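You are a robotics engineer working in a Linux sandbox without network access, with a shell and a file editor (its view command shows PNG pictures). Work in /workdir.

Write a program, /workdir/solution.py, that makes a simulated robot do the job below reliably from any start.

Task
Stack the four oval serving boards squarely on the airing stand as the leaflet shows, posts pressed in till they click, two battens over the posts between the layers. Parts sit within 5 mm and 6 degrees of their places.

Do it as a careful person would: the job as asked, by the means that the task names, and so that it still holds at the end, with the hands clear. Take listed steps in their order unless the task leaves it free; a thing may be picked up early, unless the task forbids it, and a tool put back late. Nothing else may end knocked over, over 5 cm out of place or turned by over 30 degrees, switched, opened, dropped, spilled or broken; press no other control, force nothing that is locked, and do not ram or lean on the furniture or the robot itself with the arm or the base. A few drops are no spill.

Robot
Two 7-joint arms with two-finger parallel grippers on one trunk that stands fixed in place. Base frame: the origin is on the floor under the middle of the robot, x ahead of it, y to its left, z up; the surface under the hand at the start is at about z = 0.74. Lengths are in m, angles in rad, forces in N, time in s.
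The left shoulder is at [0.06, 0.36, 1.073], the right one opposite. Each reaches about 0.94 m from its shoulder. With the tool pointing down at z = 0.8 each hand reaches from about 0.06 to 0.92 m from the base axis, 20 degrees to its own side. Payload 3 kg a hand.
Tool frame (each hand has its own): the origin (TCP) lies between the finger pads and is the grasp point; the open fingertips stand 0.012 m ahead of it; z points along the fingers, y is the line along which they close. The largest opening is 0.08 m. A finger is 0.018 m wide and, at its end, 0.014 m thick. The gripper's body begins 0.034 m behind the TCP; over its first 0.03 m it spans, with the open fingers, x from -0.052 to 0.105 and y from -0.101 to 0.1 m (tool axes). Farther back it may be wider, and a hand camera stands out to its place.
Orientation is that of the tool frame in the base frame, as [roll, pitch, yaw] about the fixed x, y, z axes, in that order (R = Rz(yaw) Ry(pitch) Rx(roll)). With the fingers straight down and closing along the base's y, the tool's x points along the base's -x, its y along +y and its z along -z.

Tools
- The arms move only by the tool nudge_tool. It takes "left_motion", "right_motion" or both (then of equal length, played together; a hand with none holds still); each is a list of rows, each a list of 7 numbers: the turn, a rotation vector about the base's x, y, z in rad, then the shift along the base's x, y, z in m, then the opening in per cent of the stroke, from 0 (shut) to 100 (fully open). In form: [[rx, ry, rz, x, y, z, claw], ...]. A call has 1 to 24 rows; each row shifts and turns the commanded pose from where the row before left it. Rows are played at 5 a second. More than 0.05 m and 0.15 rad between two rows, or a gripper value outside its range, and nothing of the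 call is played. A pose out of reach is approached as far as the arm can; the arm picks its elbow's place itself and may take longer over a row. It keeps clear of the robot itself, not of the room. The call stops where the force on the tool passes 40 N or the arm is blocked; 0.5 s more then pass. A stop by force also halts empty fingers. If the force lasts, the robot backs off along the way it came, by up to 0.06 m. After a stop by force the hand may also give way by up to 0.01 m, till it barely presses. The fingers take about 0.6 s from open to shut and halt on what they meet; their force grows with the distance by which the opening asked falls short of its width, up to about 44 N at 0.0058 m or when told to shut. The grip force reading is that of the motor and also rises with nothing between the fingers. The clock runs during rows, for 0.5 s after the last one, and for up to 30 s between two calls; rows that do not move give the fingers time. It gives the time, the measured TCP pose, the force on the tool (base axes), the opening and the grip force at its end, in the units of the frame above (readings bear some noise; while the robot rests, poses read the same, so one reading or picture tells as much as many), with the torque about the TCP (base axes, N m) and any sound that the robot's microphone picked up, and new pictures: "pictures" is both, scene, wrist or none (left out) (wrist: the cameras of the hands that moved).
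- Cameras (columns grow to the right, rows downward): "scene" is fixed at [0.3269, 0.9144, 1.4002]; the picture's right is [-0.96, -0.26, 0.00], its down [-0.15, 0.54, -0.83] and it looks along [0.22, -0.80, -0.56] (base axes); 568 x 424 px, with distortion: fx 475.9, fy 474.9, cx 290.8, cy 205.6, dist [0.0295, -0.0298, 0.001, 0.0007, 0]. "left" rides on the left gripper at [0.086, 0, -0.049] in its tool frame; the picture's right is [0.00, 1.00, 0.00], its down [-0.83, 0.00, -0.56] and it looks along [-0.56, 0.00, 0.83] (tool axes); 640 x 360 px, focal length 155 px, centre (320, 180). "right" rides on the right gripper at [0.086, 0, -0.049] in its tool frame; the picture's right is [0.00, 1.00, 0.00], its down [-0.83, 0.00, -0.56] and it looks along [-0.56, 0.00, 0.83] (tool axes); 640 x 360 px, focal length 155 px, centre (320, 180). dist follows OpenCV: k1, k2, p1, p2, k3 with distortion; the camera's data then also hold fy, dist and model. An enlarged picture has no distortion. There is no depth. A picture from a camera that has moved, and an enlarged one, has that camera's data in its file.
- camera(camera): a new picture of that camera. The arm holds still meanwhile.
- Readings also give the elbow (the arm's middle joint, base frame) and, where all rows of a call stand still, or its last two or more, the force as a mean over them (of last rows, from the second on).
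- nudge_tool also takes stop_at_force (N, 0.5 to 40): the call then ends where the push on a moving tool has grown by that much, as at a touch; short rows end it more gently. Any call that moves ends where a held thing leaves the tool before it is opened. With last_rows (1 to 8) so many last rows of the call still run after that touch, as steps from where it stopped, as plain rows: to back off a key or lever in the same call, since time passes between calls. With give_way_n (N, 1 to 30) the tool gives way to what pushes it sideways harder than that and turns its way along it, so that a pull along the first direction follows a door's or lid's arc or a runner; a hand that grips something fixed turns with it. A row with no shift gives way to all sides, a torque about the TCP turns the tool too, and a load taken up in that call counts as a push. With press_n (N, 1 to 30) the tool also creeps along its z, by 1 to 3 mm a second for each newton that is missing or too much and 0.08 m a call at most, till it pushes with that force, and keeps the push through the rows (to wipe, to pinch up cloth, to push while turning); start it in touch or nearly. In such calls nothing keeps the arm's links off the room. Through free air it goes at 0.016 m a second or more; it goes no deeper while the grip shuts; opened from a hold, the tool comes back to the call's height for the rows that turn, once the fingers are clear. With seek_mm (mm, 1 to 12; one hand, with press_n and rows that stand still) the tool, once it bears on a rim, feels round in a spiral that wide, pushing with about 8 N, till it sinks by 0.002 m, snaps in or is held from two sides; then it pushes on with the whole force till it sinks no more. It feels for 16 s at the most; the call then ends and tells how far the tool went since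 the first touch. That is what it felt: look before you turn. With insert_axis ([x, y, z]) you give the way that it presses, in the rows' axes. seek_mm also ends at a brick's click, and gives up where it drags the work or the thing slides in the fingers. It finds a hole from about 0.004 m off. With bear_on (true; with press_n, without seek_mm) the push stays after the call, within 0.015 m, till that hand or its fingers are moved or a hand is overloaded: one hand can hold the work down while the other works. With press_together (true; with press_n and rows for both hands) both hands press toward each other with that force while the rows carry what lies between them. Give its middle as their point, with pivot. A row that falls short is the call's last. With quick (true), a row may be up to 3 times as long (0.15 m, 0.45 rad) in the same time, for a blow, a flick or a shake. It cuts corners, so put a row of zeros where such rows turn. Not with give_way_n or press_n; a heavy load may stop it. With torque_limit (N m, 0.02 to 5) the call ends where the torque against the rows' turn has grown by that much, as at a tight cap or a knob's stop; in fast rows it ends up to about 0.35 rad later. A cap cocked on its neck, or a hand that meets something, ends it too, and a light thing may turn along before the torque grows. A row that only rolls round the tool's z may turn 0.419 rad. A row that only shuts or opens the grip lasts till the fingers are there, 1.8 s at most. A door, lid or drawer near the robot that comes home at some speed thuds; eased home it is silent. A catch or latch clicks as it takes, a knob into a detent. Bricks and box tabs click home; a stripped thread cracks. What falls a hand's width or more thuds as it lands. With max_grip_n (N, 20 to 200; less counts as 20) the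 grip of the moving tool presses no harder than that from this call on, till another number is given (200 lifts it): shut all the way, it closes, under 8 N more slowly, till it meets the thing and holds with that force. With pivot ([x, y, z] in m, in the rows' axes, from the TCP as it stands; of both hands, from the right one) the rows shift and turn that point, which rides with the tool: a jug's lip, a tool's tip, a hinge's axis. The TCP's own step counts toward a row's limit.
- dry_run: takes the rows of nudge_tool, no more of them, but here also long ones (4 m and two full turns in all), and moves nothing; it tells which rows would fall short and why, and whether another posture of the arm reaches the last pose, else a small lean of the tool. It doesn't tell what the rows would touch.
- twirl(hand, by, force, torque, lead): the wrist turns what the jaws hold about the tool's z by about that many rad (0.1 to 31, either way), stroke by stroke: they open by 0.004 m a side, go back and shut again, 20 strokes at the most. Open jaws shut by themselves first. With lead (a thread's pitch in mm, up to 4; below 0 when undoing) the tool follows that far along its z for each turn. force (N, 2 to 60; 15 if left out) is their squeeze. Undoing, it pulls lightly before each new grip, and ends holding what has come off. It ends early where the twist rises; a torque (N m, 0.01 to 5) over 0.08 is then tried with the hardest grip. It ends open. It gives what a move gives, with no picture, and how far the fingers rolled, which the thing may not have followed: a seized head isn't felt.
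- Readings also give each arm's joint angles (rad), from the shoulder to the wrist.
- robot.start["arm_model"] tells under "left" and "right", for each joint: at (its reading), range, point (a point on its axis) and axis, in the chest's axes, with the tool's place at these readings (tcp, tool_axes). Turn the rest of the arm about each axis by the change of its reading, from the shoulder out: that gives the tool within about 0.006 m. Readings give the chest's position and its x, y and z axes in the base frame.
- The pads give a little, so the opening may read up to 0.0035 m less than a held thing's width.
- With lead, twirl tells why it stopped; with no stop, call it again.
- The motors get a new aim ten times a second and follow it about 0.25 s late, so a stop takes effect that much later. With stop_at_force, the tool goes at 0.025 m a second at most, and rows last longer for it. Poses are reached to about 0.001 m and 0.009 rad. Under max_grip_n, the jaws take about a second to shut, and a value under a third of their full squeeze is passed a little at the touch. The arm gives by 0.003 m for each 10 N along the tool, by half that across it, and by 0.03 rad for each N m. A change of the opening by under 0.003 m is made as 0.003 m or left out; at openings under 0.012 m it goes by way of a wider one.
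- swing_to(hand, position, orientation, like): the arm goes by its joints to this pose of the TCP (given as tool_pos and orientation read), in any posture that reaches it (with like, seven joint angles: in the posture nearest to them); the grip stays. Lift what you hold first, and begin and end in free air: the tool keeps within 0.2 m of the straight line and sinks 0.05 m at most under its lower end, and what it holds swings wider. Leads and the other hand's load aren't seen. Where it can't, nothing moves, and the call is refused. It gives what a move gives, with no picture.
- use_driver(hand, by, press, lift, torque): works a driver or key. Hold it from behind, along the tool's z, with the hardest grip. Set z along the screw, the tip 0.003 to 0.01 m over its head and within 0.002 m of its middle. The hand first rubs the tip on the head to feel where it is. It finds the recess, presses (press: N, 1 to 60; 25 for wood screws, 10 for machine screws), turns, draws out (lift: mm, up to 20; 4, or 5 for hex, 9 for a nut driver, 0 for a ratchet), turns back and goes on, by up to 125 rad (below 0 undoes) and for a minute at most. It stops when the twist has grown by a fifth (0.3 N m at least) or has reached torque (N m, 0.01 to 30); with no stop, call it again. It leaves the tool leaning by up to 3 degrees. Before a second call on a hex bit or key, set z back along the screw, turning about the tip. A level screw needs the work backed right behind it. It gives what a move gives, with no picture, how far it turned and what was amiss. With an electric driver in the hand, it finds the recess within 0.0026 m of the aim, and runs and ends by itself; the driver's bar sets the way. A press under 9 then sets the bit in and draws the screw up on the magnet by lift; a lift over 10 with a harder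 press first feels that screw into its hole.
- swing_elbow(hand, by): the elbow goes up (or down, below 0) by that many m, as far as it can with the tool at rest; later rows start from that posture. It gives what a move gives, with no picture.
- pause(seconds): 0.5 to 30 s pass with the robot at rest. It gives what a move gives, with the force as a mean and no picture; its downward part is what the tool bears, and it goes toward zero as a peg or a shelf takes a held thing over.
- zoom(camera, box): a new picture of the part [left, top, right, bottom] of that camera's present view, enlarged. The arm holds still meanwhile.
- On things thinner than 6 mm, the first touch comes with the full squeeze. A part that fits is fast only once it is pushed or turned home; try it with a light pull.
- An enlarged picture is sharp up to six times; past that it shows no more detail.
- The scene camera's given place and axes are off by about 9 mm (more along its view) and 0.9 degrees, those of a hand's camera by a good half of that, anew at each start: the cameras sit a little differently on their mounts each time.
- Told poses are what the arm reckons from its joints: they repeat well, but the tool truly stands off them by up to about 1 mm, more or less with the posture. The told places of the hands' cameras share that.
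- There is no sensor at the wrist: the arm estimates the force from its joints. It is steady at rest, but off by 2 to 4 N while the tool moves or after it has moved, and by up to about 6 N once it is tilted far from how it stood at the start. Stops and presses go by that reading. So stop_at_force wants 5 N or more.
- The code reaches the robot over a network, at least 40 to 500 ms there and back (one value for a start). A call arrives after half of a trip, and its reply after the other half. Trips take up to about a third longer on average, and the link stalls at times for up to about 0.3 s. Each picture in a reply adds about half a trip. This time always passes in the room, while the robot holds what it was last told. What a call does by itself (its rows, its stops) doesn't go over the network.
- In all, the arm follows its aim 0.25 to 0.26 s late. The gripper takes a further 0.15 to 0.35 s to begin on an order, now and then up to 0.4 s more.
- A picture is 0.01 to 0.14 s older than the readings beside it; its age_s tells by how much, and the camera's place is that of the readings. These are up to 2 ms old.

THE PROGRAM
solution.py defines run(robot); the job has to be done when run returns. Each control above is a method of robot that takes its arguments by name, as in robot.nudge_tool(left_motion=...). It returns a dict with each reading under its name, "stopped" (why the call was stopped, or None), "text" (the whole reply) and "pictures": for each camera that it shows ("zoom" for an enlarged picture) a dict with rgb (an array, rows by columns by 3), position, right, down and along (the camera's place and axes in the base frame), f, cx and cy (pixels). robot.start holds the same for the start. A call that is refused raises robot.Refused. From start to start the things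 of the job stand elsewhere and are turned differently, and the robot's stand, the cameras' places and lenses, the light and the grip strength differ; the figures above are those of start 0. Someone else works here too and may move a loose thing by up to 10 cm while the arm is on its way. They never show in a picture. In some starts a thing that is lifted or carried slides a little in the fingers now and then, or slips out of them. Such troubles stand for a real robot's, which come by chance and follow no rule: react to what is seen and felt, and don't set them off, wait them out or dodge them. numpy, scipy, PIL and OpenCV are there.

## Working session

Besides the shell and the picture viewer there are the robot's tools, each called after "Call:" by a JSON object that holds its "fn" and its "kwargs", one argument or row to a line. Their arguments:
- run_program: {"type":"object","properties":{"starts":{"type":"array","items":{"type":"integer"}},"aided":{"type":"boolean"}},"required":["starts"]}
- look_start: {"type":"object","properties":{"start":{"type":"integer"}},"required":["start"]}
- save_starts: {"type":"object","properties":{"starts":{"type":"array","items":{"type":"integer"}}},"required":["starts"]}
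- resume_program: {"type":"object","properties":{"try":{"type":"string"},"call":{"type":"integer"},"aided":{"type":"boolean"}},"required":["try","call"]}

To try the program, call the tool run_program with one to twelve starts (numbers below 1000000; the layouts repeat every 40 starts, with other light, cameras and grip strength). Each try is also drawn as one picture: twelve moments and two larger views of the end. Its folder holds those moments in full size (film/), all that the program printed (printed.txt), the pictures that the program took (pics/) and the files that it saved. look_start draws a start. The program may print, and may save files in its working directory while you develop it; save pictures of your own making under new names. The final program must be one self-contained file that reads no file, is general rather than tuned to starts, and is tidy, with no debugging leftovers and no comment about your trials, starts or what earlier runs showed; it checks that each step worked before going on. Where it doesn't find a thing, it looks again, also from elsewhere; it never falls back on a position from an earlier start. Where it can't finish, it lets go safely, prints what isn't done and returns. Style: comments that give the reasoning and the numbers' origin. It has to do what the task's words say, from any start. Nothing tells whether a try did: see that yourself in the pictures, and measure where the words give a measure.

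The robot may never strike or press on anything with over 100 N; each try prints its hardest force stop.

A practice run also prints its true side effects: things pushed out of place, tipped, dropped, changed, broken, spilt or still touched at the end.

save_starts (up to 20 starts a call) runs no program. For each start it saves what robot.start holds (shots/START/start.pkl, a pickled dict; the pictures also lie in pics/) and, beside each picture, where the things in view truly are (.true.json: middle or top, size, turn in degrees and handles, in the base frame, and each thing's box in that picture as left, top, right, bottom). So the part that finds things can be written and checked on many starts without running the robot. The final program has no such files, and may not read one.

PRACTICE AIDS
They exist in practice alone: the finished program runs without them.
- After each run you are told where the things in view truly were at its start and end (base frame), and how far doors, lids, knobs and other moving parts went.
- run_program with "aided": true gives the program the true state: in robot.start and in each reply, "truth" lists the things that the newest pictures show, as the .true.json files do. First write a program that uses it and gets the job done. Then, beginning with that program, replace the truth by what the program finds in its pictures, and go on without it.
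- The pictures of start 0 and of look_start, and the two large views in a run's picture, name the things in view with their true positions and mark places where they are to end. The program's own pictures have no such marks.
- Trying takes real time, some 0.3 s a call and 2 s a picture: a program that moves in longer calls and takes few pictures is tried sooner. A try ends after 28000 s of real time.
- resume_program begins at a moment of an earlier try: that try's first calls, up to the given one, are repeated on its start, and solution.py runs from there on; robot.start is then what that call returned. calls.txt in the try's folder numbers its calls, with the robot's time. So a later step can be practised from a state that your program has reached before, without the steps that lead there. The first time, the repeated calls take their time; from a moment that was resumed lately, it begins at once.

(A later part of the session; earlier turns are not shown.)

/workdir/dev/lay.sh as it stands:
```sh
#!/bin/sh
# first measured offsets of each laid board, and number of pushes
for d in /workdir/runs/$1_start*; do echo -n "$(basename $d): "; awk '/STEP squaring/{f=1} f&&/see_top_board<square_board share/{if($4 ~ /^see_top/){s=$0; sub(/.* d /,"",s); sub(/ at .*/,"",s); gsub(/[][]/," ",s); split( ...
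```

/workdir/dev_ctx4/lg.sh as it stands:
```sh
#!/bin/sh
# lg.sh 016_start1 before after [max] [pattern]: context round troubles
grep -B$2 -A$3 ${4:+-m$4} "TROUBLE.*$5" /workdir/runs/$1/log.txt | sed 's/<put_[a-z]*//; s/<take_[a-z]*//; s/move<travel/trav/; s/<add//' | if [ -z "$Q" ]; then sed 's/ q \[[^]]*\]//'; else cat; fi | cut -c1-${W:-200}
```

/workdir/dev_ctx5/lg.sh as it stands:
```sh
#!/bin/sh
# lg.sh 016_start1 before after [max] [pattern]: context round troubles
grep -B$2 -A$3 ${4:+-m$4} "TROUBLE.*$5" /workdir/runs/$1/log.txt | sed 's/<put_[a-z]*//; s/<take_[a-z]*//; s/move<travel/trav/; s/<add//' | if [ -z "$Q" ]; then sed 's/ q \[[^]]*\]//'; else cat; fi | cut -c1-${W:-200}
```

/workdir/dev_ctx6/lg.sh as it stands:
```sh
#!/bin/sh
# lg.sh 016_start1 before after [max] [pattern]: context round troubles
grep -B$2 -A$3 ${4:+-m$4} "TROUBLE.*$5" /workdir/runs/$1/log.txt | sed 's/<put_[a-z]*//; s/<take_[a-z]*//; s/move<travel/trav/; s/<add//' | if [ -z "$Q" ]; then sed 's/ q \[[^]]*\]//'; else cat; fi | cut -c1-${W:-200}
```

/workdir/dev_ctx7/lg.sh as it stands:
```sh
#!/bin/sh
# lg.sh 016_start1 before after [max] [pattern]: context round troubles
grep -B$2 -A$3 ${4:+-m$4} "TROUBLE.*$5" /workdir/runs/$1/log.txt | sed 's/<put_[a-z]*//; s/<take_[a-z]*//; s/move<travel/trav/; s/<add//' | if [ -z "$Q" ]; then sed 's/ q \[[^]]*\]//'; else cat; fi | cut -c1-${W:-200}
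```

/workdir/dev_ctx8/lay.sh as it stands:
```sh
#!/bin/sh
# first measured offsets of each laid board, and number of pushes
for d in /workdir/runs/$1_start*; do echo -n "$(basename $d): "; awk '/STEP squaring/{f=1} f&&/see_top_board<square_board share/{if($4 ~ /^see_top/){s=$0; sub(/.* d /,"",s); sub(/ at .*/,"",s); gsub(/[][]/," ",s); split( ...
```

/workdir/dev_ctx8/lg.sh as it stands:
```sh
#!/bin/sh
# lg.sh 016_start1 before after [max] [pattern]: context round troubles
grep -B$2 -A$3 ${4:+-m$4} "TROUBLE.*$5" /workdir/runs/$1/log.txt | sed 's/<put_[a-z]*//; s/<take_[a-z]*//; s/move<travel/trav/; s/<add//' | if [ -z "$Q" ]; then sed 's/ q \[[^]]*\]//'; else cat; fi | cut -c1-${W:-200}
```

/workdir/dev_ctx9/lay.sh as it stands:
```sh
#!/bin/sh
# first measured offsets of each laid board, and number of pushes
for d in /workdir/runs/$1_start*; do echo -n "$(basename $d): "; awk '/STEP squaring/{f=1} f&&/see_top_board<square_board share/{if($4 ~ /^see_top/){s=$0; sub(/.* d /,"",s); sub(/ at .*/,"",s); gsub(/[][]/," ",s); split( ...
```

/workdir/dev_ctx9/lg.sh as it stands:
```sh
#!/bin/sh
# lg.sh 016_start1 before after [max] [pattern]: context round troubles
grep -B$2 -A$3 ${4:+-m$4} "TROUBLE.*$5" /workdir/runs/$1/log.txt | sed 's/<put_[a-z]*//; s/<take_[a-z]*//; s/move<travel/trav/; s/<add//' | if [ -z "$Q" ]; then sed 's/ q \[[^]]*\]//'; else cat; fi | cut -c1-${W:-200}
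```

Call:
{"fn": "run_program", "kwargs": {
  "starts": [74,75,76,77,78,79,80,81,82,83,84,85]
}}

```text
start 74: the program ran to its end; ended at 848 s after 467 calls; force stops 0; side effects: none; picture: runs/038_start74/film.png
truly, at the start (base frame, m): airing stand middle [0.585, 0.129, 0.761], turned -104.0 degrees; oval serving board middle [0.487, 0.457, 0.832], turned -87.0 degrees; spacer batten middle [0.461, -0.135, 0.75], turned -175.0 degrees; spacer batten middle [0.53, -0.232, 0.75], turned -3.0 degrees; oval serving board middle [0.545, 0.461, 0.832], turned -87.0 degrees; spacer batten middle [0.596, -0.127, 0.75], turned 173.0 degrees; spacer batten middle [0.668, -0.175, 0.75], turned 177.0 degrees; oval serving board middle [0.603, 0.464, 0.832], turned -87.0 degrees; spacer batten middle [0.739, -0.132, 0.75], turned 179.0 degrees; spacer batten middle [0.79, -0.189, 0.75], turned -176.0 degrees; oval serving board middle [0.661, 0.468, 0.832], turned -87.0 degrees; corner post middle [0.764, 0.264, 0.826], turned 91.0 degrees; corner post middle [0.765, 0.214, 0.826], turned 91.0 degrees; corner post middle [0.765, 0.164, 0.826], turned 91.0 degrees; corner post middle [0.766, 0.114, 0.826], turned 91.0 degrees; post holder middle [0.765, 0.189, 0.751], turned -89.0 degrees
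truly, at the end (base frame, m): airing stand middle [0.585, 0.129, 0.761], turned -104.0 degrees; oval serving board middle [0.583, 0.129, 0.791], turned 75.0 degrees; spacer batten middle [0.606, 0.212, 0.81], turned -104.0 degrees; spacer batten middle [0.566, 0.046, 0.81], turned -103.0 degrees; oval serving board middle [0.583, 0.129, 0.829], turned 75.0 degrees; spacer batten middle [0.605, 0.212, 0.848], turned -104.0 degrees; spacer batten middle [0.566, 0.047, 0.848], turned 76.0 degrees; oval serving board middle [0.584, 0.129, 0.867], turned 75.0 degrees; spacer batten middle [0.604, 0.211, 0.886], turned -104.0 degrees; spacer batten middle [0.564, 0.046, 0.886], turned 76.0 degrees; oval serving board middle [0.584, 0.127, 0.905], turned 74.0 degrees; corner post middle [0.521, 0.232, 0.847], turned 90.0 degrees; corner post middle [0.481, 0.067, 0.847], turned 71.0 degrees; corner post middle [0.689, 0.191, 0.847], turned 89.0 degrees; corner post middle [0.649, 0.026, 0.847], turned 75.0 degrees; glass tube middle [0.595, -0.405, 0.818], turned 90.0 degrees

start 75: the program ran to its end; ended at 1348 s after 644 calls; force stops 0; side effects: none; picture: runs/038_start75/film.png
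truly, at the start (base frame, m): airing stand middle [0.625, 0.23, 0.761], turned -82.0 degrees; oval serving board middle [0.572, 0.58, 0.832], turned -80.0 degrees; spacer batten middle [0.449, -0.056, 0.75], turned 154.0 degrees; spacer batten middle [0.601, -0.039, 0.75], turned 173.0 degrees; oval serving board middle [0.629, 0.59, 0.832], turned -80.0 degrees; spacer batten middle [0.677, -0.079, 0.75], turned 174.0 degrees; spacer batten middle [0.738, -0.061, 0.75], turned 176.0 degrees; oval serving board middle [0.686, 0.601, 0.832], turned -80.0 degrees; spacer batten middle [0.799, -0.053, 0.75], turned 177.0 degrees; spacer batten middle [0.846, -0.07, 0.75], turned -180.0 degrees; oval serving board middle [0.743, 0.611, 0.832], turned -80.0 degrees; corner post middle [0.793, 0.283, 0.826], turned 92.0 degrees; corner post middle [0.794, 0.233, 0.826], turned 92.0 degrees; corner post middle [0.796, 0.183, 0.826], turned 92.0 degrees; corner post middle [0.797, 0.133, 0.826], turned 92.0 degrees; glass tube middle [0.645, -0.305, 0.818], turned 90.0 degrees
truly, at the end (base frame, m): airing stand middle [0.624, 0.23, 0.761], turned -82.0 degrees; oval serving board middle [0.625, 0.229, 0.791], turned 98.0 degrees; spacer batten middle [0.613, 0.315, 0.81], turned -82.0 degrees; spacer batten middle [0.636, 0.147, 0.81], turned -82.0 degrees; oval serving board middle [0.624, 0.231, 0.829], turned 98.0 degrees; spacer batten middle [0.613, 0.316, 0.848], turned -82.0 degrees; spacer batten middle [0.637, 0.147, 0.848], turned -82.0 degrees; oval serving board middle [0.624, 0.231, 0.867], turned 98.0 degrees; spacer batten middle [0.613, 0.315, 0.886], turned 99.0 degrees; spacer batten middle [0.638, 0.147, 0.886], turned -82.0 degrees; oval serving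 board middle [0.625, 0.231, 0.905], turned 98.0 degrees; corner post middle [0.526, 0.302, 0.847], turned 85.0 degrees; corner post middle [0.551, 0.134, 0.847], turned 81.0 degrees; corner post middle [0.698, 0.327, 0.847], turned 102.0 degrees; corner post middle [0.723, 0.159, 0.847], turned 88.0 degrees; tube rail middle [0.579, -0.57, 0.747], turned -89.0 degrees
batten 2: the right arm was stopped on its way
batten 3: the left arm was stopped on its way
batten 6: the right arm was stopped on its way
batten 6: a batten does not go over its posts
batten 6: a batten does not go over its posts

start 76: the program ran to its end; ended at 982 s after 478 calls; force stops 0; side effects: none; picture: runs/038_start76/film.png
truly, at the start (base frame, m): airing stand middle [0.577, 0.071, 0.761], turned -102.0 degrees; oval serving board middle [0.501, 0.397, 0.832], turned -67.0 degrees; spacer batten middle [0.452, -0.248, 0.75], turned -169.0 degrees; spacer batten middle [0.522, -0.179, 0.75], turned -175.0 degrees; oval serving board middle [0.555, 0.42, 0.832], turned -67.0 degrees; spacer batten middle [0.628, -0.194, 0.75], turned 178.0 degrees; spacer batten middle [0.684, -0.27, 0.75], turned 175.0 degrees; oval serving board middle [0.608, 0.443, 0.832], turned -67.0 degrees; spacer batten middle [0.738, -0.23, 0.75], turned -179.0 degrees; spacer batten middle [0.788, -0.207, 0.75], turned 177.0 degrees; oval serving board middle [0.661, 0.466, 0.832], turned -67.0 degrees; corner post middle [0.778, 0.135, 0.826], turned 92.0 degrees; corner post middle [0.78, 0.085, 0.826], turned 92.0 degrees; corner post middle [0.782, 0.035, 0.826], turned 92.0 degrees; corner post middle [0.784, -0.015, 0.826], turned 92.0 degrees; glass tube middle [0.595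, -0.455, 0.818], turned 90.0 degrees
truly, at the end (base frame, m): airing stand middle [0.577, 0.071, 0.761], turned -102.0 degrees; oval serving board middle [0.577, 0.069, 0.791], turned 78.0 degrees; spacer batten middle [0.595, 0.155, 0.81], turned -102.0 degrees; spacer batten middle [0.56, -0.012, 0.81], turned 78.0 degrees; oval serving board middle [0.575, 0.071, 0.829], turned 77.0 degrees; spacer batten middle [0.594, 0.155, 0.848], turned 78.0 degrees; spacer batten middle [0.561, -0.012, 0.848], turned 78.0 degrees; oval serving board middle [0.579, 0.072, 0.867], turned 78.0 degrees; spacer batten middle [0.594, 0.155, 0.886], turned 78.0 degrees; spacer batten middle [0.559, -0.011, 0.886], turned 78.0 degrees; oval serving board middle [0.575, 0.071, 0.905], turned 78.0 degrees; corner post middle [0.51, 0.172, 0.847], turned 83.0 degrees; corner post middle [0.475, 0.006, 0.847], turned 64.0 degrees; corner post middle [0.644, -0.03, 0.847], turned 89.0 degrees; corner post middle [0.679, 0.137, 0.847], turned 104.0 degrees; glass tube middle [0.595, -0.455, 0.818], turned 90.0 degrees

start 77: the program ran to its end; ended at 1129 s after 484 calls; force stops 0; side effects: none; picture: runs/038_start77/film.png
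truly, at the start (base frame, m): airing stand middle [0.602, 0.165, 0.761], turned -85.0 degrees; oval serving board middle [0.611, 0.499, 0.832], turned -87.0 degrees; spacer batten middle [0.425, -0.156, 0.75], turned 159.0 degrees; spacer batten middle [0.524, -0.153, 0.75], turned 169.0 degrees; oval serving board middle [0.669, 0.502, 0.832], turned -87.0 degrees; spacer batten middle [0.598, -0.118, 0.75], turned 178.0 degrees; spacer batten middle [0.657, -0.146, 0.75], turned 176.0 degrees; oval serving board middle [0.727, 0.505, 0.832], turned -87.0 degrees; spacer batten middle [0.733, -0.113, 0.75], turned 175.0 degrees; spacer batten middle [0.799, -0.193, 0.75], turned -179.0 degrees; oval serving board middle [0.785, 0.508, 0.832], turned -87.0 degrees; corner post middle [0.782, 0.251, 0.826], turned 91.0 degrees; corner post middle [0.783, 0.201, 0.826], turned 91.0 degrees; corner post middle [0.784, 0.151, 0.826], turned 91.0 degrees; corner post middle [0.785, 0.101, 0.826], turned 91.0 degrees; glass tube middle [0.595, -0.405, 0.818], turned 90.0 degrees
truly, at the end (base frame, m): airing stand middle [0.602, 0.165, 0.761], turned -85.0 degrees; oval serving board middle [0.601, 0.166, 0.791], turned 95.0 degrees; spacer batten middle [0.594, 0.25, 0.81], turned 95.0 degrees; spacer batten middle [0.61, 0.082, 0.81], turned 95.0 degrees; oval serving board middle [0.601, 0.166, 0.829], turned 94.0 degrees; spacer batten middle [0.594, 0.251, 0.848], turned -84.0 degrees; spacer batten middle [0.609, 0.081, 0.848], turned 95.0 degrees; oval serving board middle [0.604, 0.167, 0.867], turned 94.0 degrees; spacer batten middle [0.593, 0.251, 0.886], turned -85.0 degrees; spacer batten middle [0.609, 0.082, 0.886], turned 95.0 degrees; oval serving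 board middle [0.6, 0.166, 0.905], turned 95.0 degrees; corner post middle [0.508, 0.242, 0.847], turned 91.0 degrees; corner post middle [0.524, 0.073, 0.847], turned 73.0 degrees; corner post middle [0.68, 0.258, 0.847], turned 96.0 degrees; corner post middle [0.696, 0.089, 0.847], turned 81.0 degrees; glass tube middle [0.595, -0.405, 0.818], turned 90.0 degrees

start 78: the program ran to its end; ended at 1116 s after 544 calls; force stops 0; side effects: none; picture: runs/038_start78/film.png
truly, at the start (base frame, m): airing stand middle [0.562, 0.039, 0.761], turned -94.0 degrees; oval serving board middle [0.659, 0.388, 0.832], turned -104.0 degrees; spacer batten middle [0.484, -0.232, 0.75], turned -169.0 degrees; spacer batten middle [0.554, -0.261, 0.75], turned 176.0 degrees; oval serving board middle [0.715, 0.375, 0.832], turned -104.0 degrees; spacer batten middle [0.632, -0.242, 0.75], turned 179.0 degrees; spacer batten middle [0.686, -0.246, 0.75], turned 175.0 degrees; oval serving board middle [0.772, 0.361, 0.832], turned -104.0 degrees; spacer batten middle [0.75, -0.266, 0.75], turned -180.0 degrees; spacer batten middle [0.796, -0.27, 0.75], turned -180.0 degrees; oval serving board middle [0.828, 0.348, 0.832], turned -104.0 degrees; corner post middle [0.762, 0.108, 0.826], turned 86.0 degrees; corner post middle [0.758, 0.058, 0.826], turned 86.0 degrees; corner post middle [0.755, 0.008, 0.826], turned 86.0 degrees; corner post middle [0.751, -0.042, 0.826], turned 86.0 degrees; glass tube middle [0.595, -0.505, 0.818], turned 90.0 degrees
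truly, at the end (base frame, m): airing stand middle [0.562, 0.039, 0.761], turned -94.0 degrees; oval serving board middle [0.562, 0.037, 0.791], turned 85.0 degrees; spacer batten middle [0.568, 0.124, 0.81], turned -94.0 degrees; spacer batten middle [0.556, -0.047, 0.81], turned 86.0 degrees; oval serving board middle [0.561, 0.038, 0.829], turned 84.0 degrees; spacer batten middle [0.567, 0.124, 0.848], turned 86.0 degrees; spacer batten middle [0.556, -0.047, 0.848], turned -94.0 degrees; oval serving board middle [0.563, 0.038, 0.867], turned 85.0 degrees; spacer batten middle [0.567, 0.123, 0.886], turned -94.0 degrees; spacer batten middle [0.554, -0.047, 0.886], turned 86.0 degrees; oval serving board middle [0.56, 0.037, 0.905], turned 85.0 degrees; corner post middle [0.481, 0.13, 0.847], turned 75.0 degrees; corner post middle [0.469, -0.04, 0.847], turned 70.0 degrees; corner post middle [0.654, 0.117, 0.847], turned 93.0 degrees; corner post middle [0.642, -0.052, 0.847], turned 80.0 degrees; glass tube middle [0.595, -0.505, 0.818], turned 90.0 degrees
batten 4: the right arm was stopped on its way
batten 6: the right arm was stopped on its way

start 79: the program ran to its end; ended at 949 s after 486 calls; force stops 0; side effects: none; picture: runs/038_start79/film.png
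truly, at the start (base frame, m): airing stand middle [0.58, 0.268, 0.761], turned -90.0 degrees; oval serving board middle [0.66, 0.606, 0.832], turned -107.0 degrees; spacer batten middle [0.445, -0.072, 0.75], turned -145.0 degrees; spacer batten middle [0.57, -0.058, 0.75], turned -174.0 degrees; oval serving board middle [0.715, 0.589, 0.832], turned -107.0 degrees; spacer batten middle [0.634, -0.067, 0.75], turned -179.0 degrees; spacer batten middle [0.692, -0.043, 0.75], turned 180.0 degrees; oval serving board middle [0.771, 0.572, 0.832], turned -107.0 degrees; spacer batten middle [0.738, -0.052, 0.75], turned -180.0 degrees; spacer batten middle [0.786, -0.074, 0.75], turned 177.0 degrees; oval serving board middle [0.826, 0.555, 0.832], turned -107.0 degrees; corner post middle [0.751, 0.277, 0.826], turned 85.0 degrees; corner post middle [0.747, 0.227, 0.826], turned 85.0 degrees; corner post middle [0.743, 0.177, 0.826], turned 85.0 degrees; corner post middle [0.739, 0.127, 0.826], turned 85.0 degrees; glass tube middle [0.595, -0.305, 0.818], turned 90.0 degrees
truly, at the end (base frame, m): airing stand middle [0.58, 0.268, 0.761], turned -90.0 degrees; oval serving board middle [0.582, 0.269, 0.791], turned 90.0 degrees; spacer batten middle [0.58, 0.352, 0.81], turned -90.0 degrees; spacer batten middle [0.582, 0.183, 0.81], turned 90.0 degrees; oval serving board middle [0.583, 0.268, 0.829], turned 90.0 degrees; spacer batten middle [0.58, 0.353, 0.848], turned 90.0 degrees; spacer batten middle [0.582, 0.183, 0.848], turned 91.0 degrees; oval serving board middle [0.581, 0.267, 0.867], turned 90.0 degrees; spacer batten middle [0.581, 0.353, 0.886], turned -89.0 degrees; spacer batten middle [0.581, 0.183, 0.886], turned 90.0 degrees; oval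 serving board middle [0.581, 0.267, 0.905], turned 90.0 degrees; corner post middle [0.493, 0.353, 0.847], turned 103.0 degrees; corner post middle [0.494, 0.183, 0.847], turned 81.0 degrees; corner post middle [0.666, 0.354, 0.847], turned 103.0 degrees; corner post middle [0.667, 0.184, 0.847], turned 89.0 degrees; tube rail middle [0.529, -0.57, 0.747], turned -89.0 degrees
post 4: the left arm was stopped on its way

start 80: the program ran to its end; ended at 874 s after 461 calls; force stops 0; side effects: none; picture: runs/038_start80/film.png
truly, at the start (base frame, m): airing stand middle [0.617, 0.043, 0.761], turned -89.0 degrees; oval serving board middle [0.496, 0.423, 0.832], turned -101.0 degrees; spacer batten middle [0.468, -0.18, 0.75], turned -179.0 degrees; spacer batten middle [0.538, -0.227, 0.75], turned -169.0 degrees; oval serving board middle [0.553, 0.411, 0.832], turned -101.0 degrees; spacer batten middle [0.613, -0.253, 0.75], turned -178.0 degrees; spacer batten middle [0.688, -0.23, 0.75], turned 180.0 degrees; oval serving board middle [0.61, 0.4, 0.832], turned -101.0 degrees; spacer batten middle [0.747, -0.203, 0.75], turned -180.0 degrees; spacer batten middle [0.796, -0.204, 0.75], turned 179.0 degrees; oval serving board middle [0.667, 0.388, 0.832], turned -101.0 degrees; corner post middle [0.77, 0.142, 0.826], turned 93.0 degrees; corner post middle [0.773, 0.092, 0.826], turned 93.0 degrees; corner post middle [0.775, 0.042, 0.826], turned 93.0 degrees; corner post middle [0.778, -0.008, 0.826], turned 93.0 degrees; glass tube middle [0.595, -0.455, 0.818], turned 90.0 degrees
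truly, at the end (base frame, m): airing stand middle [0.617, 0.043, 0.761], turned -89.0 degrees; oval serving board middle [0.618, 0.042, 0.791], turned 90.0 degrees; spacer batten middle [0.615, 0.127, 0.81], turned -89.0 degrees; spacer batten middle [0.619, -0.043, 0.81], turned -89.0 degrees; oval serving board middle [0.616, 0.044, 0.829], turned 91.0 degrees; spacer batten middle [0.615, 0.128, 0.848], turned 91.0 degrees; spacer batten middle [0.62, -0.042, 0.848], turned -89.0 degrees; oval serving board middle [0.617, 0.043, 0.867], turned 90.0 degrees; spacer batten middle [0.615, 0.128, 0.886], turned -89.0 degrees; spacer batten middle [0.62, -0.043, 0.886], turned 91.0 degrees; oval serving board middle [0.618, 0.042, 0.905], turned 90.0 degrees; corner post middle [0.528, 0.126, 0.847], turned 80.0 degrees; corner post middle [0.532, -0.044, 0.847], turned 65.0 degrees; corner post middle [0.701, 0.13, 0.847], turned 104.0 degrees; corner post middle [0.705, -0.04, 0.847], turned 92.0 degrees; glass tube middle [0.595, -0.455, 0.818], turned 90.0 degrees

start 81: the program ran to its end; ended at 1140 s after 508 calls; force stops 0; side effects: none; picture: runs/038_start81/film.png
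truly, at the start (base frame, m): airing stand middle [0.618, 0.028, 0.761], turned -13.0 degrees; oval serving board middle [0.571, 0.354, 0.832], turned -72.0 degrees; spacer batten middle [0.482, -0.252, 0.75], turned -158.0 degrees; spacer batten middle [0.589, -0.244, 0.75], turned -166.0 degrees; oval serving board middle [0.626, 0.372, 0.832], turned -72.0 degrees; spacer batten middle [0.666, -0.24, 0.75], turned -175.0 degrees; spacer batten middle [0.741, -0.221, 0.75], turned 180.0 degrees; oval serving board middle [0.681, 0.389, 0.832], turned -72.0 degrees; spacer batten middle [0.788, -0.285, 0.75], turned -179.0 degrees; spacer batten middle [0.84, -0.287, 0.75], turned -177.0 degrees; oval serving board middle [0.737, 0.407, 0.832], turned -72.0 degrees; corner post middle [0.842, 0.229, 0.826], turned 91.0 degrees; corner post middle [0.843, 0.179, 0.826], turned 91.0 degrees; corner post middle [0.843, 0.129, 0.826], turned 91.0 degrees; corner post middle [0.844, 0.079, 0.826], turned 91.0 degrees; post holder middle [0.843, 0.154, 0.751], turned -89.0 degrees
truly, at the end (base frame, m): airing stand middle [0.619, 0.028, 0.761], turned -13.0 degrees; oval serving board middle [0.617, 0.027, 0.791], turned 169.0 degrees; spacer batten middle [0.537, 0.046, 0.81], turned 167.0 degrees; spacer batten middle [0.536, 0.047, 0.848], turned -13.0 degrees; oval serving board middle [0.617, 0.028, 0.829], turned 168.0 degrees; spacer batten middle [0.701, 0.009, 0.81], turned -13.0 degrees; spacer batten middle [0.701, 0.01, 0.848], turned 167.0 degrees; oval serving board middle [0.619, 0.026, 0.867], turned 169.0 degrees; spacer batten middle [0.536, 0.048, 0.886], turned 167.0 degrees; spacer batten middle [0.701, 0.009, 0.886], turned 167.0 degrees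; oval serving board middle [0.619, 0.027, 0.905], turned 169.0 degrees; corner post middle [0.517, -0.037, 0.847], turned 64.0 degrees; corner post middle [0.682, -0.076, 0.847], turned 70.0 degrees; corner post middle [0.556, 0.131, 0.847], turned 80.0 degrees; corner post middle [0.721, 0.093, 0.847], turned 83.0 degrees; pouring button middle [0.379, 0.685, 0.751], turned -90.0 degrees
batten 3: a batten is no longer where it was

start 82: the program ran to its end; ended at 935 s after 457 calls; force stops 0; side effects: none; picture: runs/038_start82/film.png
truly, at the start (base frame, m): airing stand middle [0.589, 0.163, 0.761], turned -106.0 degrees; oval serving board middle [0.661, 0.466, 0.832], turned -70.0 degrees; spacer batten middle [0.453, -0.148, 0.75], turned 154.0 degrees; spacer batten middle [0.564, -0.126, 0.75], turned -177.0 degrees; oval serving board middle [0.716, 0.487, 0.832], turned -70.0 degrees; spacer batten middle [0.624, -0.11, 0.75], turned -178.0 degrees; spacer batten middle [0.68, -0.136, 0.75], turned -177.0 degrees; oval serving board middle [0.77, 0.507, 0.832], turned -70.0 degrees; spacer batten middle [0.731, -0.154, 0.75], turned 180.0 degrees; spacer batten middle [0.782, -0.163, 0.75], turned 179.0 degrees; oval serving board middle [0.825, 0.527, 0.832], turned -70.0 degrees; corner post middle [0.779, 0.229, 0.826], turned 91.0 degrees; corner post middle [0.78, 0.179, 0.826], turned 91.0 degrees; corner post middle [0.781, 0.129, 0.826], turned 91.0 degrees; corner post middle [0.781, 0.079, 0.826], turned 91.0 degrees; glass tube middle [0.595, -0.355, 0.818], turned 90.0 degrees
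truly, at the end (base frame, m): airing stand middle [0.589, 0.163, 0.761], turned -106.0 degrees; oval serving board middle [0.588, 0.163, 0.791], turned 74.0 degrees; spacer batten middle [0.612, 0.244, 0.81], turned 74.0 degrees; spacer batten middle [0.567, 0.081, 0.81], turned -105.0 degrees; oval serving board middle [0.589, 0.161, 0.829], turned 73.0 degrees; spacer batten middle [0.612, 0.244, 0.848], turned 74.0 degrees; spacer batten middle [0.565, 0.082, 0.848], turned 74.0 degrees; oval serving board middle [0.588, 0.162, 0.867], turned 73.0 degrees; spacer batten middle [0.612, 0.244, 0.886], turned 74.0 degrees; spacer batten middle [0.565, 0.082, 0.886], turned -106.0 degrees; oval serving board middle [0.588, 0.161, 0.905], turned 73.0 degrees; corner post middle [0.529, 0.268, 0.847], turned 93.0 degrees; corner post middle [0.482, 0.105, 0.847], turned 74.0 degrees; corner post middle [0.695, 0.221, 0.847], turned 92.0 degrees; corner post middle [0.649, 0.058, 0.847], turned 78.0 degrees; tube rail middle [0.529, -0.62, 0.747], turned -89.0 degrees
batten 6: a batten is no longer where it was

start 83: the program ran to its end; ended at 990 s after 512 calls; force stops 0; side effects: none; picture: runs/038_start83/film.png
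truly, at the start (base frame, m): airing stand middle [0.599, 0.087, 0.761], turned -85.0 degrees; oval serving board middle [0.682, 0.503, 0.832], turned -87.0 degrees; spacer batten middle [0.394, -0.149, 0.75], turned -157.0 degrees; spacer batten middle [0.561, -0.163, 0.75], turned -178.0 degrees; oval serving board middle [0.74, 0.506, 0.832], turned -87.0 degrees; spacer batten middle [0.619, -0.19, 0.75], turned 176.0 degrees; spacer batten middle [0.675, -0.219, 0.75], turned -180.0 degrees; oval serving board middle [0.798, 0.509, 0.832], turned -87.0 degrees; spacer batten middle [0.734, -0.236, 0.75], turned -4.0 degrees; spacer batten middle [0.79, -0.196, 0.75], turned 178.0 degrees; oval serving board middle [0.856, 0.511, 0.832], turned -87.0 degrees; corner post middle [0.778, 0.225, 0.826], turned 86.0 degrees; corner post middle [0.774, 0.175, 0.826], turned 86.0 degrees; corner post middle [0.771, 0.125, 0.826], turned 86.0 degrees; corner post middle [0.768, 0.075, 0.826], turned 86.0 degrees; glass tube middle [0.595, -0.405, 0.818], turned 90.0 degrees
truly, at the end (base frame, m): airing stand middle [0.599, 0.087, 0.761], turned -84.0 degrees; oval serving board middle [0.599, 0.087, 0.791], turned 95.0 degrees; spacer batten middle [0.592, 0.172, 0.81], turned 96.0 degrees; spacer batten middle [0.608, 0.003, 0.81], turned -84.0 degrees; oval serving board middle [0.598, 0.087, 0.829], turned 95.0 degrees; spacer batten middle [0.592, 0.172, 0.848], turned 95.0 degrees; spacer batten middle [0.608, 0.003, 0.848], turned 96.0 degrees; oval serving board middle [0.6, 0.086, 0.867], turned 95.0 degrees; spacer batten middle [0.591, 0.172, 0.886], turned 95.0 degrees; spacer batten middle [0.607, 0.002, 0.886], turned -85.0 degrees; oval serving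 board middle [0.598, 0.086, 0.905], turned 94.0 degrees; corner post middle [0.504, 0.164, 0.847], turned 80.0 degrees; corner post middle [0.521, -0.006, 0.847], turned 66.0 degrees; corner post middle [0.677, 0.18, 0.847], turned 88.0 degrees; corner post middle [0.693, 0.011, 0.847], turned 76.0 degrees; glass tube middle [0.595, -0.405, 0.818], turned 90.0 degrees
board 4: a board has slid in the fingers
board 4: a board has slid in the fingers

start 84: the program ran to its end; ended at 937 s after 498 calls; force stops 0; side effects: none; picture: runs/038_start84/film.png
truly, at the start (base frame, m): airing stand middle [0.546, 0.121, 0.761], turned -111.0 degrees; oval serving board middle [0.626, 0.443, 0.832], turned -66.0 degrees; spacer batten middle [0.49, -0.166, 0.75], turned 178.0 degrees; spacer batten middle [0.576, -0.164, 0.75], turned 178.0 degrees; oval serving board middle [0.679, 0.467, 0.832], turned -66.0 degrees; spacer batten middle [0.635, -0.158, 0.75], turned -177.0 degrees; spacer batten middle [0.694, -0.157, 0.75], turned 179.0 degrees; oval serving board middle [0.732, 0.491, 0.832], turned -66.0 degrees; spacer batten middle [0.742, -0.168, 0.75], turned 177.0 degrees; spacer batten middle [0.793, -0.119, 0.75], turned -179.0 degrees; oval serving board middle [0.784, 0.515, 0.832], turned -66.0 degrees; corner post middle [0.785, 0.193, 0.826], turned 89.0 degrees; corner post middle [0.784, 0.143, 0.826], turned 89.0 degrees; corner post middle [0.783, 0.093, 0.826], turned 89.0 degrees; corner post middle [0.783, 0.043, 0.826], turned 89.0 degrees; glass tube middle [0.595, -0.405, 0.818], turned 90.0 degrees
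truly, at the end (base frame, m): airing stand middle [0.545, 0.12, 0.761], turned -110.0 degrees; oval serving board middle [0.545, 0.119, 0.791], turned 70.0 degrees; spacer batten middle [0.575, 0.2, 0.81], turned 70.0 degrees; spacer batten middle [0.517, 0.04, 0.81], turned 70.0 degrees; oval serving board middle [0.546, 0.12, 0.829], turned 69.0 degrees; spacer batten middle [0.576, 0.2, 0.848], turned 70.0 degrees; spacer batten middle [0.516, 0.04, 0.848], turned -110.0 degrees; oval serving board middle [0.544, 0.119, 0.867], turned 70.0 degrees; spacer batten middle [0.574, 0.199, 0.886], turned -110.0 degrees; spacer batten middle [0.516, 0.04, 0.886], turned -110.0 degrees; oval serving board middle [0.545, 0.118, 0.905], turned 70.0 degrees; corner post middle [0.494, 0.23, 0.847], turned 89.0 degrees; corner post middle [0.435, 0.07, 0.847], turned 68.0 degrees; corner post middle [0.656, 0.17, 0.847], turned 88.0 degrees; corner post middle [0.597, 0.01, 0.847], turned 86.0 degrees; glass tube middle [0.595, -0.405, 0.818], turned 90.0 degrees
batten 5: a batten is no longer where it was

start 85: the program ran to its end; ended at 929 s after 456 calls; force stops 0; side effects: none; picture: runs/038_start85/film.png
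truly, at the start (base frame, m): airing stand middle [0.582, 0.153, 0.761], turned -80.0 degrees; oval serving board middle [0.664, 0.46, 0.832], turned -93.0 degrees; spacer batten middle [0.429, -0.174, 0.75], turned -170.0 degrees; spacer batten middle [0.545, -0.214, 0.75], turned -179.0 degrees; oval serving board middle [0.722, 0.457, 0.832], turned -93.0 degrees; spacer batten middle [0.607, -0.152, 0.75], turned 175.0 degrees; spacer batten middle [0.681, -0.106, 0.75], turned 177.0 degrees; oval serving board middle [0.779, 0.455, 0.832], turned -93.0 degrees; spacer batten middle [0.751, -0.166, 0.75], turned -178.0 degrees; spacer batten middle [0.796, -0.17, 0.75], turned -180.0 degrees; oval serving board middle [0.837, 0.452, 0.832], turned -93.0 degrees; corner post middle [0.788, 0.173, 0.826], turned 87.0 degrees; corner post middle [0.785, 0.123, 0.826], turned 87.0 degrees; corner post middle [0.783, 0.073, 0.826], turned 87.0 degrees; corner post middle [0.781, 0.023, 0.826], turned 87.0 degrees; glass tube middle [0.595, -0.405, 0.818], turned 90.0 degrees
truly, at the end (base frame, m): airing stand middle [0.581, 0.153, 0.761], turned -80.0 degrees; oval serving board middle [0.583, 0.153, 0.791], turned 99.0 degrees; spacer batten middle [0.566, 0.236, 0.81], turned -80.0 degrees; spacer batten middle [0.597, 0.07, 0.81], turned 101.0 degrees; oval serving board middle [0.581, 0.153, 0.829], turned 100.0 degrees; spacer batten middle [0.567, 0.238, 0.848], turned -80.0 degrees; spacer batten middle [0.597, 0.07, 0.848], turned -80.0 degrees; oval serving board middle [0.583, 0.154, 0.867], turned 99.0 degrees; spacer batten middle [0.567, 0.238, 0.886], turned 100.0 degrees; spacer batten middle [0.596, 0.07, 0.886], turned 100.0 degrees; oval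 serving board middle [0.58, 0.153, 0.905], turned 100.0 degrees; corner post middle [0.481, 0.221, 0.847], turned 87.0 degrees; corner post middle [0.512, 0.054, 0.847], turned 71.0 degrees; corner post middle [0.651, 0.252, 0.847], turned 94.0 degrees; corner post middle [0.682, 0.085, 0.847], turned 93.0 degrees; glass tube middle [0.595, -0.405, 0.818], turned 90.0 degrees
batten 5: the hand met something on the way down
```

```bash
cd /workdir && for s in 75 78 79 85; do echo "== $s"; Q= W=330 sh dev/lg.sh 038_start$s 2 0; done; grep -l "leant" runs/038_start*/log.txt
```

```text
== 75
405.2 r 2 grip<close_on<lift_batten p [0.5937, -0.0846, 0.7584] F [1.8, -1.8, 0.8] op 0.0255 
406.5 r 7 move<lift_batten p [0.5944, -0.0837, 0.7969] F [0.8, -2.1, 0.4] op 0.0 ['stopped in row 5 (right hand): the held thing left the tool; the commanded pose is now the measured one']
TROUBLE the right arm was stopped on its way move<lift_batten
--
645.7 l 2 grip<close_on<lift_batten p [0.6824, -0.0336, 0.7592] F [-0.7, 0.6, 0.3] op 0.0255 
647.3 l 7 move<lift_batten p [0.682, -0.0335, 0.8123] F [-0.7, 1.9, -1.1] op 0.0 ['stopped in row 6 (left hand): the held thing left the tool; the commanded pose is now the measured one']
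TROUBLE the left arm was stopped on its way move<lift_batten
--
1140.4 r 7 move<lift_batten<lay_out_batten p [0.7903, -0.0681, 0.8249] F [0.5, -1.8, -0.6] op 0.0255 
1145.3 r 24 trav p [0.4327, -0.0105, 1.0896] F [1.9, -1.8, 0.5] op 0.0 ['heard: thud', 'stopped in row 22 (right hand): the held thing left the tool; the commanded pose is now the measured one']
TROUBLE the right arm was stopped on its way trav
--
1219.1 l 15 feel 7 p [0.5873, 0.1423, 0.9448] F [1.0, 3.2, -1.0] op 0.0255 ['stopped in row 7 (left hand): touch']
1220.6 l 11 feel 7 p [0.5875, 0.1418, 0.9447] F [1.9, 2.8, -0.3] op 0.0255 ['stopped in row 4 (left hand): touch']
TROUBLE a batten does not go over its posts put_batten
--
1232.2 l 10 feel 7 p [0.5889, 0.1419, 0.9409] F [3.3, 0.8, 0.0] op 0.0255 ['stopped in row 6 (left hand): touch']
1233.6 l 9 feel 7 p [0.5887, 0.1421, 0.9411] F [3.4, 1.0, -1.1] op 0.0255 ['stopped in row 4 (left hand): touch']
TROUBLE a batten does not go over its posts put_batten
== 78
559.8 r 2 grip<close_on<lift_batten p [0.682, -0.2921, 0.7581] F [0.4, 0.0, 3.7] op 0.0255 
561.6 r 7 move<lift_batten p [0.6816, -0.292, 0.8209] F [0.0, -0.1, 1.8] op 0.0 ['stopped in row 7 (right hand): the held thing left the tool; the commanded pose is now the measured one']
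TROUBLE the right arm was stopped on its way move<lift_batten
--
   FIT 144 [84] see_held<see_batten share 1.00 d [ 1.1 -1.2 -0.6] [-0.   0.6  0.2] at [ 0.7435 -0.3168  0.8234] 90.3
796.7 r 21 trav p [0.6827, -0.2284, 0.993] F [0.7, 0.9, 0.5] op 0.0 ['heard: thud', 'stopped in row 9 (right hand): the held thing left the tool; the commanded pose is now the measured one']
TROUBLE the right arm was stopped on its way trav
== 79
161.5 l 2 grip<close_on<lift_post p [0.7389, 0.1284, 0.8885] F [2.4, -3.5, 0.2] op 0.0137 
163.1 l 3 move<lift_post p [0.7386, 0.1277, 0.9192] F [1.3, -1.8, -1.1] op 0.0 ['stopped in row 3 (left hand): the held thing left the tool; the commanded pose is now the measured one']
TROUBLE the left arm was stopped on its way move<lift_post
== 85
698.0 r 12 feel<feel_down<close_on 7 p [0.7509, -0.2094, 0.7737] F [-0.1, -1.6, 0.1] op 0.0401 ['stopped in row 10 (right hand): touch']
699.3 r 5 feel<feel_down<close_on 7 p [0.7508, -0.2099, 0.7736] F [-0.8, -1.5, -1.3] op 0.0401 ['stopped in row 3 (right hand): touch']
TROUBLE the hand met something on the way down feel_down<close_on<lift_batten
```

```bash
cd /workdir && sh dev/lay.sh 038
```

```text
038_start74: (9.1 -2.4 -1.6°) (9.9 -3.4 -1.5°) (12.7 -1. -1.°) (1.1 -3.4 -2.7°) pushes 6 leant 0
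038_start75: (7.8 -2.5 -0.8°) (2.9 -2.4 -0.2°) (3.8 -3.1 -0.3°) (-0. -4.4 -0.5°) pushes 9 leant 0
038_start76: (9.4 -6. -0.2°) (0.2 -4.2 -0.8°) (2.3 -4.8 -0.5°) (1.1 -3.7 -0.7°) pushes 6 leant 0
038_start77: (-2.4 -0.7 -0.7°) (1.6 1.2 -3.°) (1. 3.1 -1.4°) (-0.5 5.8 -0.3°) pushes 9 leant 0
038_start78: (1.8 -2. -0.3°) (1.1 -0.9 -1.3°) (0.8 1.8 -1.3°) (3.2 2.1 -1.°) pushes 5 leant 0
038_start79: (3. -3.3 -0.7°) (5. 1.7 0.1°) (4.5 3. -0.7°) (2.7 -2.6 -0.°) pushes 7 leant 0
038_start80: (8.3 0.5 -1.7°) (9.7 -2.7 -0.9°) (10.9 -0.2 -0.9°) (2.3 -4.1 -1.1°) pushes 6 leant 0
038_start81: (-1.9 -4. 2.5°) (-1.6 -2.5 1.2°) (-2.2 -1.8 1.6°) (-2. -2.9 2.1°) pushes 6 leant 0
038_start82: (0.4 -0.3 -0.5°) (1.5 0.1 -1.°) (1. -0.8 -1.5°) (1.9 0.2 -1.1°) pushes 0 leant 0
038_start83: (3. -3.9 -0.6°) (2.1 -3.4 -0.8°) (1.7 -5.4 -1.5°) (2.2 -1.1 -1.°) pushes 8 leant 0
038_start84: (2. -4.5 0.7°) (2.2 -1.9 0.3°) (2.2 -1.2 0.7°) (2. 0.6 0.°) pushes 7 leant 0
038_start85: (0. -6.2 -1.8°) (0.2 -3.8 0.°) (-0.3 -5. -1.4°) (0.5 -1.7 -0.3°) pushes 3 leant 0
```

```bash
cd /workdir && awk '/^1145.3/{f=1} f' runs/038_start75/log.txt | grep -v "find_rods\|best_fit\|<genexpr><best\|fit_batten<find_battens\|fit_batten<<genexpr>" | sed 's/ q \[[^]]*\]//' | cut -c1-190 | sed -n 1,95p
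```

```text
1145.3 r 24 move<travel<put_down p [0.4327, -0.0105, 1.0896] F [1.9, -1.8, 0.5] op 0.0 ['heard: thud', 'stopped in row 22 (right hand): the held thing left the tool; the commanded pose is no
TROUBLE the right arm was stopped on its way move<travel<put_down
1146.3 r 2 grip<recover p [0.4326, -0.0103, 1.0897] F [0.4, -0.9, 0.9] op 0.0 
1147.2 r 1 park<recover p [0.4326, -0.0103, 1.0897] F [0.4, -0.9, 0.8] op 0.0 
1149.8 r SWING park<recover p [0.3801, -0.5404, 1.1205] miss 0.6 op 0.0 
1155.2 r 24 move<travel<go_over p [0.5296, 0.079, 1.0977] F [0.0, -1.1, 2.6] op 0.0 
1157.8 r 6 move<travel<go_over p [0.562, 0.2131, 1.0927] F [-0.5, -1.5, 1.4] op 0.0 
   LOOK 106 right tidy_a_batten<take_batten<add zoom 1.4
   FIT 202 [106] fit<refit<tidy_a_batten share 0.87 d [ 2.1 -0.2  0. ] [0. 0. 0.] at [0.6241 0.23   0.74  ] -81.7
   FIT 203 [106] fit<refit<tidy_a_batten share 0.73 d [-0.  0.  0.] [ 0.  0. -0.] at [0.6241 0.23   0.74  ] -81.7
1163.8 r 24 move<travel<look_round p [0.6222, 0.0916, 1.0785] F [1.1, -0.8, 1.5] op 0.0 
1168.0 r 14 move<travel<look_round p [0.6559, 0.0231, 1.0701] F [0.5, -0.8, 0.8] op 0.0 
   LOOK 107 right look_round<tidy_a_batten<take_batten zoom 1.5
1172.0 r 14 move<travel<look_round p [0.6324, -0.0374, 1.0705] F [1.1, -0.6, 2.2] op 0.0 
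   LOOK 108 right look_round<tidy_a_batten<take_batten zoom 1.5
1175.8 r 14 move<travel<look_round p [0.6878, -0.0715, 1.07] F [1.4, -2.3, -0.2] op 0.0 
   LOOK 109 right look_round<tidy_a_batten<take_batten zoom 1.5
1179.7 r 14 move<travel<look_round p [0.7302, -0.0234, 1.0707] F [-0.8, -2.0, 0.5] op 0.0 
   LOOK 110 right look_round<tidy_a_batten<take_batten zoom 1.6
1185.7 r 24 move<travel<go_over p [0.49, -0.0252, 1.0678] F [0.5, -2.5, -0.6] op 0.0 
1187.5 r 6 move<travel<go_over p [0.4388, -0.0258, 1.068] F [1.8, -0.6, 0.0] op 0.0 
   LOOK 111 right look_for_battens<take_batten<add zoom 1.4
1190.2 r 8 move<travel<go_over p [0.6684, -0.0841, 1.0668] F [0.3, -1.6, 0.5] op 0.0 
   LOOK 112 right look_for_battens<take_batten<add zoom 1.4
1191.6 r 1 park<use<lift_batten p [0.6684, -0.084, 1.0915] F [-0.5, -0.2, -0.5] op 0.0 
1194.3 r SWING park<use<lift_batten p [0.3797, -0.5401, 1.1194] miss 0.7 op 0.0 
1198.5 l 17 move<travel<lift_batten p [0.4433, 0.0221, 0.8196] F [-0.4, 1.4, 0.6] op 0.04 
   LOOK 113 left look_again<lift_batten<take_batten zoom 1.0
1201.4 l 9 feel<feel_down<close_on 7 p [0.4441, 0.0243, 0.7944] F [0.3, 1.0, 0.1] op 0.04 
1204.4 l 12 feel<feel_down<close_on 7 p [0.4444, 0.0243, 0.7597] F [-1.1, 2.3, -0.5] op 0.04 
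1205.9 l 2 grip<close_on<lift_batten p [0.4443, 0.0243, 0.7597] F [-1.1, 2.4, -0.6] op 0.0255 
1207.9 l 7 move<lift_batten<take_batten p [0.4444, 0.0246, 0.8248] F [0.2, 0.8, -1.5] op 0.0255 
   LOOK 114 left see_batten<take_batten<add zoom 1.0
   FIT 210 [114] see_held<see_batten<take_batten share 1.00 d [-0.1 -0.7  0.5] [-0.   0.8  0.1] at [0.4437 0.0246 0.8253] -80.9
1212.4 l 17 move<travel<put_batten p [0.6075, 0.1861, 1.0058] F [0.0, 1.7, -0.8] op 0.0255 
   LOOK 115 left see_batten<put_batten<add zoom 1.0
   FIT 211 [115] see_held<see_batten<put_batten share 0.89 d [ 5.1  0.9 -0.2] [-0.   4.3 -0.1] at [0.6124 0.1877 1.0056] 8.1
   FIT 212 [115] fit<refit<put_batten share 0.85 d [-3.7  0.1  0. ] [ 0.  0. -0.] at [0.6237 0.2336 0.74  ] -81.8
   FIT 213 [115] fit<refit<put_batten share 0.60 d [0.  0.1 0. ] [0. 0. 0.] at [0.6238 0.2336 0.74  ] -81.8
1214.5 l 5 move<put_batten<add p [0.586, 0.1414, 0.9531] F [0.2, 1.2, -0.9] op 0.0255 
1215.4 l 1 move<trim<put_batten p [0.5861, 0.1422, 0.9515] F [-0.3, 1.7, -1.0] op 0.0255 
1216.2 l 1 move<trim<put_batten p [0.587, 0.1417, 0.9513] F [-0.3, 1.8, -1.4] op 0.0255 
1217.1 l 1 move<trim<put_batten p [0.5866, 0.1416, 0.9515] F [-0.6, 1.9, -1.4] op 0.0255 
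1219.1 l 15 feel<put_batten<add 7 p [0.5873, 0.1423, 0.9448] F [1.0, 3.2, -1.0] op 0.0255 ['stopped in row 7 (left hand): touch']
1220.6 l 11 feel<put_batten<add 7 p [0.5875, 0.1418, 0.9447] F [1.9, 2.8, -0.3] op 0.0255 ['stopped in row 4 (left hand): touch']
TROUBLE a batten does not go over its posts put_batten<add
1221.6 l 2 grip<recover p [0.5873, 0.1419, 0.9446] F [2.8, 2.6, 1.2] op 0.0255 
1224.0 l 5 feel<recover 15 p [0.5862, 0.1417, 0.9891] F [-0.6, 1.7, -1.9] op 0.0255 
1225.5 l 4 move<travel<put_batten p [0.6044, 0.1873, 1.0045] F [-0.8, 1.7, -0.8] op 0.0255 
   LOOK 116 left see_batten<put_batten<add zoom 1.0
   FIT 214 [116] see_held<see_batten<put_batten share 0.96 d [ 0.   0.1 -0.6] [-0.  -0.2  0.1] at [0.6044 0.1874 1.0039] 8.4
   FIT 215 [116] fit<refit<put_batten share 0.93 d [0.2 0.1 0. ] [ 0.  0. -0.] at [0.6239 0.2334 0.74  ] -81.8
   FIT 216 [116] fit<refit<put_batten share 0.76 d [-0.1  0.   0. ] [0. 0. 0.] at [0.6239 0.2335 0.74  ] -81.8
1227.6 l 5 move<put_batten<add p [0.5854, 0.1404, 0.9527] F [0.8, 1.4, -0.3] op 0.0255 
1228.4 l 1 move<trim<put_batten p [0.5865, 0.1413, 0.9518] F [0.1, 1.7, -0.3] op 0.0255 
1230.4 l 15 feel<put_batten<add 7 p [0.5878, 0.1415, 0.9443] F [1.9, 1.5, 0.5] op 0.0255 ['stopped in row 7 (left hand): touch']
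1232.2 l 10 feel<put_batten<add 7 p [0.5889, 0.1419, 0.9409] F [3.3, 0.8, 0.0] op 0.0255 ['stopped in row 6 (left hand): touch']
1233.6 l 9 feel<put_batten<add 7 p [0.5887, 0.1421, 0.9411] F [3.4, 1.0, -1.1] op 0.0255 ['stopped in row 4 (left hand): touch']
TROUBLE a batten does not go over its posts put_batten<add
1234.6 l 2 grip<recover p [0.5882, 0.1422, 0.9413] F [4.8, 0.4, -0.9] op 0.0255 
1237.2 l 5 feel<recover 15 p [0.5859, 0.1421, 0.99] F [-0.4, 0.9, -0.8] op 0.0255 
1238.6 l 4 move<travel<put_batten p [0.603, 0.1871, 1.0057] F [-0.5, 1.4, -1.0] op 0.0255 
   LOOK 117 left see_batten<put_batten<add zoom 1.0
   FIT 217 [117] see_held<see_batten<put_batten share 0.91 d [-0.1  0.2  0.3] [0.  0.2 0.1] at [0.6029 0.1872 1.006 ] 7.9
   FIT 218 [117] fit<refit<put_batten share 0.95 d [ 0.1 -0.   0. ] [ 0.  0. -0.] at [0.6239 0.2334 0.74  ] -81.8
   FIT 219 [117] fit<refit<put_batten share 0.78 d [0. 0. 0.] [ 0.  0. -0.] at [0.624  0.2334 0.74  ] -81.8
1240.7 l 5 move<put_batten<add p [0.5844, 0.1412, 0.9532] F [0.2, 2.4, -1.6] op 0.0255 
1241.5 l 1 move<trim<put_batten p [0.5864, 0.1406, 0.9517] F [0.1, 2.2, -1.8] op 0.0255 
1242.4 l 1 move<trim<put_batten p [0.5867, 0.1417, 0.9517] F [0.0, 2.1, -1.2] op 0.0255 
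1244.9 l 15 feel<put_batten<add 7 p [0.589, 0.1416, 0.9401] F [4.3, 0.4, -1.5] op 0.0255 ['stopped in row 9 (left hand): touch']
1247.3 l 9 feel<put_batten<add 7 p [0.5896, 0.1415, 0.9275] F [7.0, -0.2, 4.4] op 0.0255 
1249.1 l 6 feel<put_batten<add 15 p [0.5901, 0.1415, 0.8994] F [7.0, 1.9, 3.5] op 0.0255 
1251.4 l 2 grip<let_go<put_batten p [0.5905, 0.1415, 0.8993] F [-0.2, 2.3, 1.2] op 0.0394 
1252.8 l 4 move<put_batten<add p [0.5864, 0.1415, 0.99] F [-0.5, 2.1, -0.7] op 0.0394 
STEP seating batten 6
1255.5 l 10 move<travel<seat_batten p [0.6336, 0.1494, 0.9904] F [-0.2, 1.3, -1.0] op 0.0 
1256.5 l 2 move<seat_batten p [0.6341, 0.1497, 0.9466] F [-1.3, 2.3, 0.1] op 0.0 
1260.4 l 16 feel<seat_batten 10 p [0.634, 0.1496, 0.909] F [-1.4, 2.2, 0.9] op 0.0 ['stopped in row 16 (left hand): touch']
1261.8 l 4 feel<seat_batten 10 p [0.6348, 0.1491, 0.9088] F [-1.3, 1.3, 0.9] op 0.0 ['stopped in row 4 (left hand): touch']
1263.0 l 3 move<rise<seat_batten p [0.634, 0.1494, 0.9904] F [-0.1, 1.9, -1.7] op 0.0 
STEP board 4
1266.4 l 14 move<travel<go_over p [0.5532, 0.6572, 1.1179] F [-1.9, 1.7, 0.7] op 0.0 
   LOOK 118 left look_for_boards<take_board<add zoom 1.0
1272.3 l 24 move<travel<go_over p [0.6426, 0.5769, 1.1179] F [-1.1, 2.3, -0.4] op 0.0 
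1274.9 l 10 move<travel<go_over p [0.6788, 0.5454, 1.1175] F [-0.7, 3.1, -0.3] op 0.0 
   LOOK 119 left look_for_boards<take_board<add zoom 1.0
1282.1 l 24 move<travel<take_board p [0.7092, 0.6353, 1.0459] F [0.0, 1.9, -0.5] op 0.036 
1284.7 l 10 move<travel<take_board p [0.7354, 0.6762, 1.0185] F [-0.7, 2.3, 0.2] op 0.036 
   LOOK 120 left take_board<add zoom 1.0
   FIT 220 [120] fit_board_on_edge<take_board<add share 1.00 d [-0.6 -0.   1.6] [ 0.   0.1 -0. ] at [0.7433 0.6123 0.832 ] -79.9
   FIT 221 [120] fit_board_on_edge<take_board<add share 0.71 d [ 1.8  0.  -0.2] [ 0.1 -0.   0. ] at [0.7434 0.6125 0.832 ] -79.9
1286.6 l 3 move<take_board<add p [0.7491, 0.5854, 0.968] F [-1.1, 1.4, -0.6] op 0.036 
1290.0 l 14 feel<feel_down<close_on 7 p [0.7494, 0.585, 0.9274] F [-0.7, 1.5, 0.4] op 0.036 
1293.0 l 12 feel<feel_down<close_on 7 p [0.7499, 0.586, 0.8918] F [-0.9, 2.2, 0.8] op 0.036 
1294.5 l 2 grip<close_on<take_board p [0.749, 0.5858, 0.8933] F [-3.3, 1.9, 1.6] op 0.018 
```

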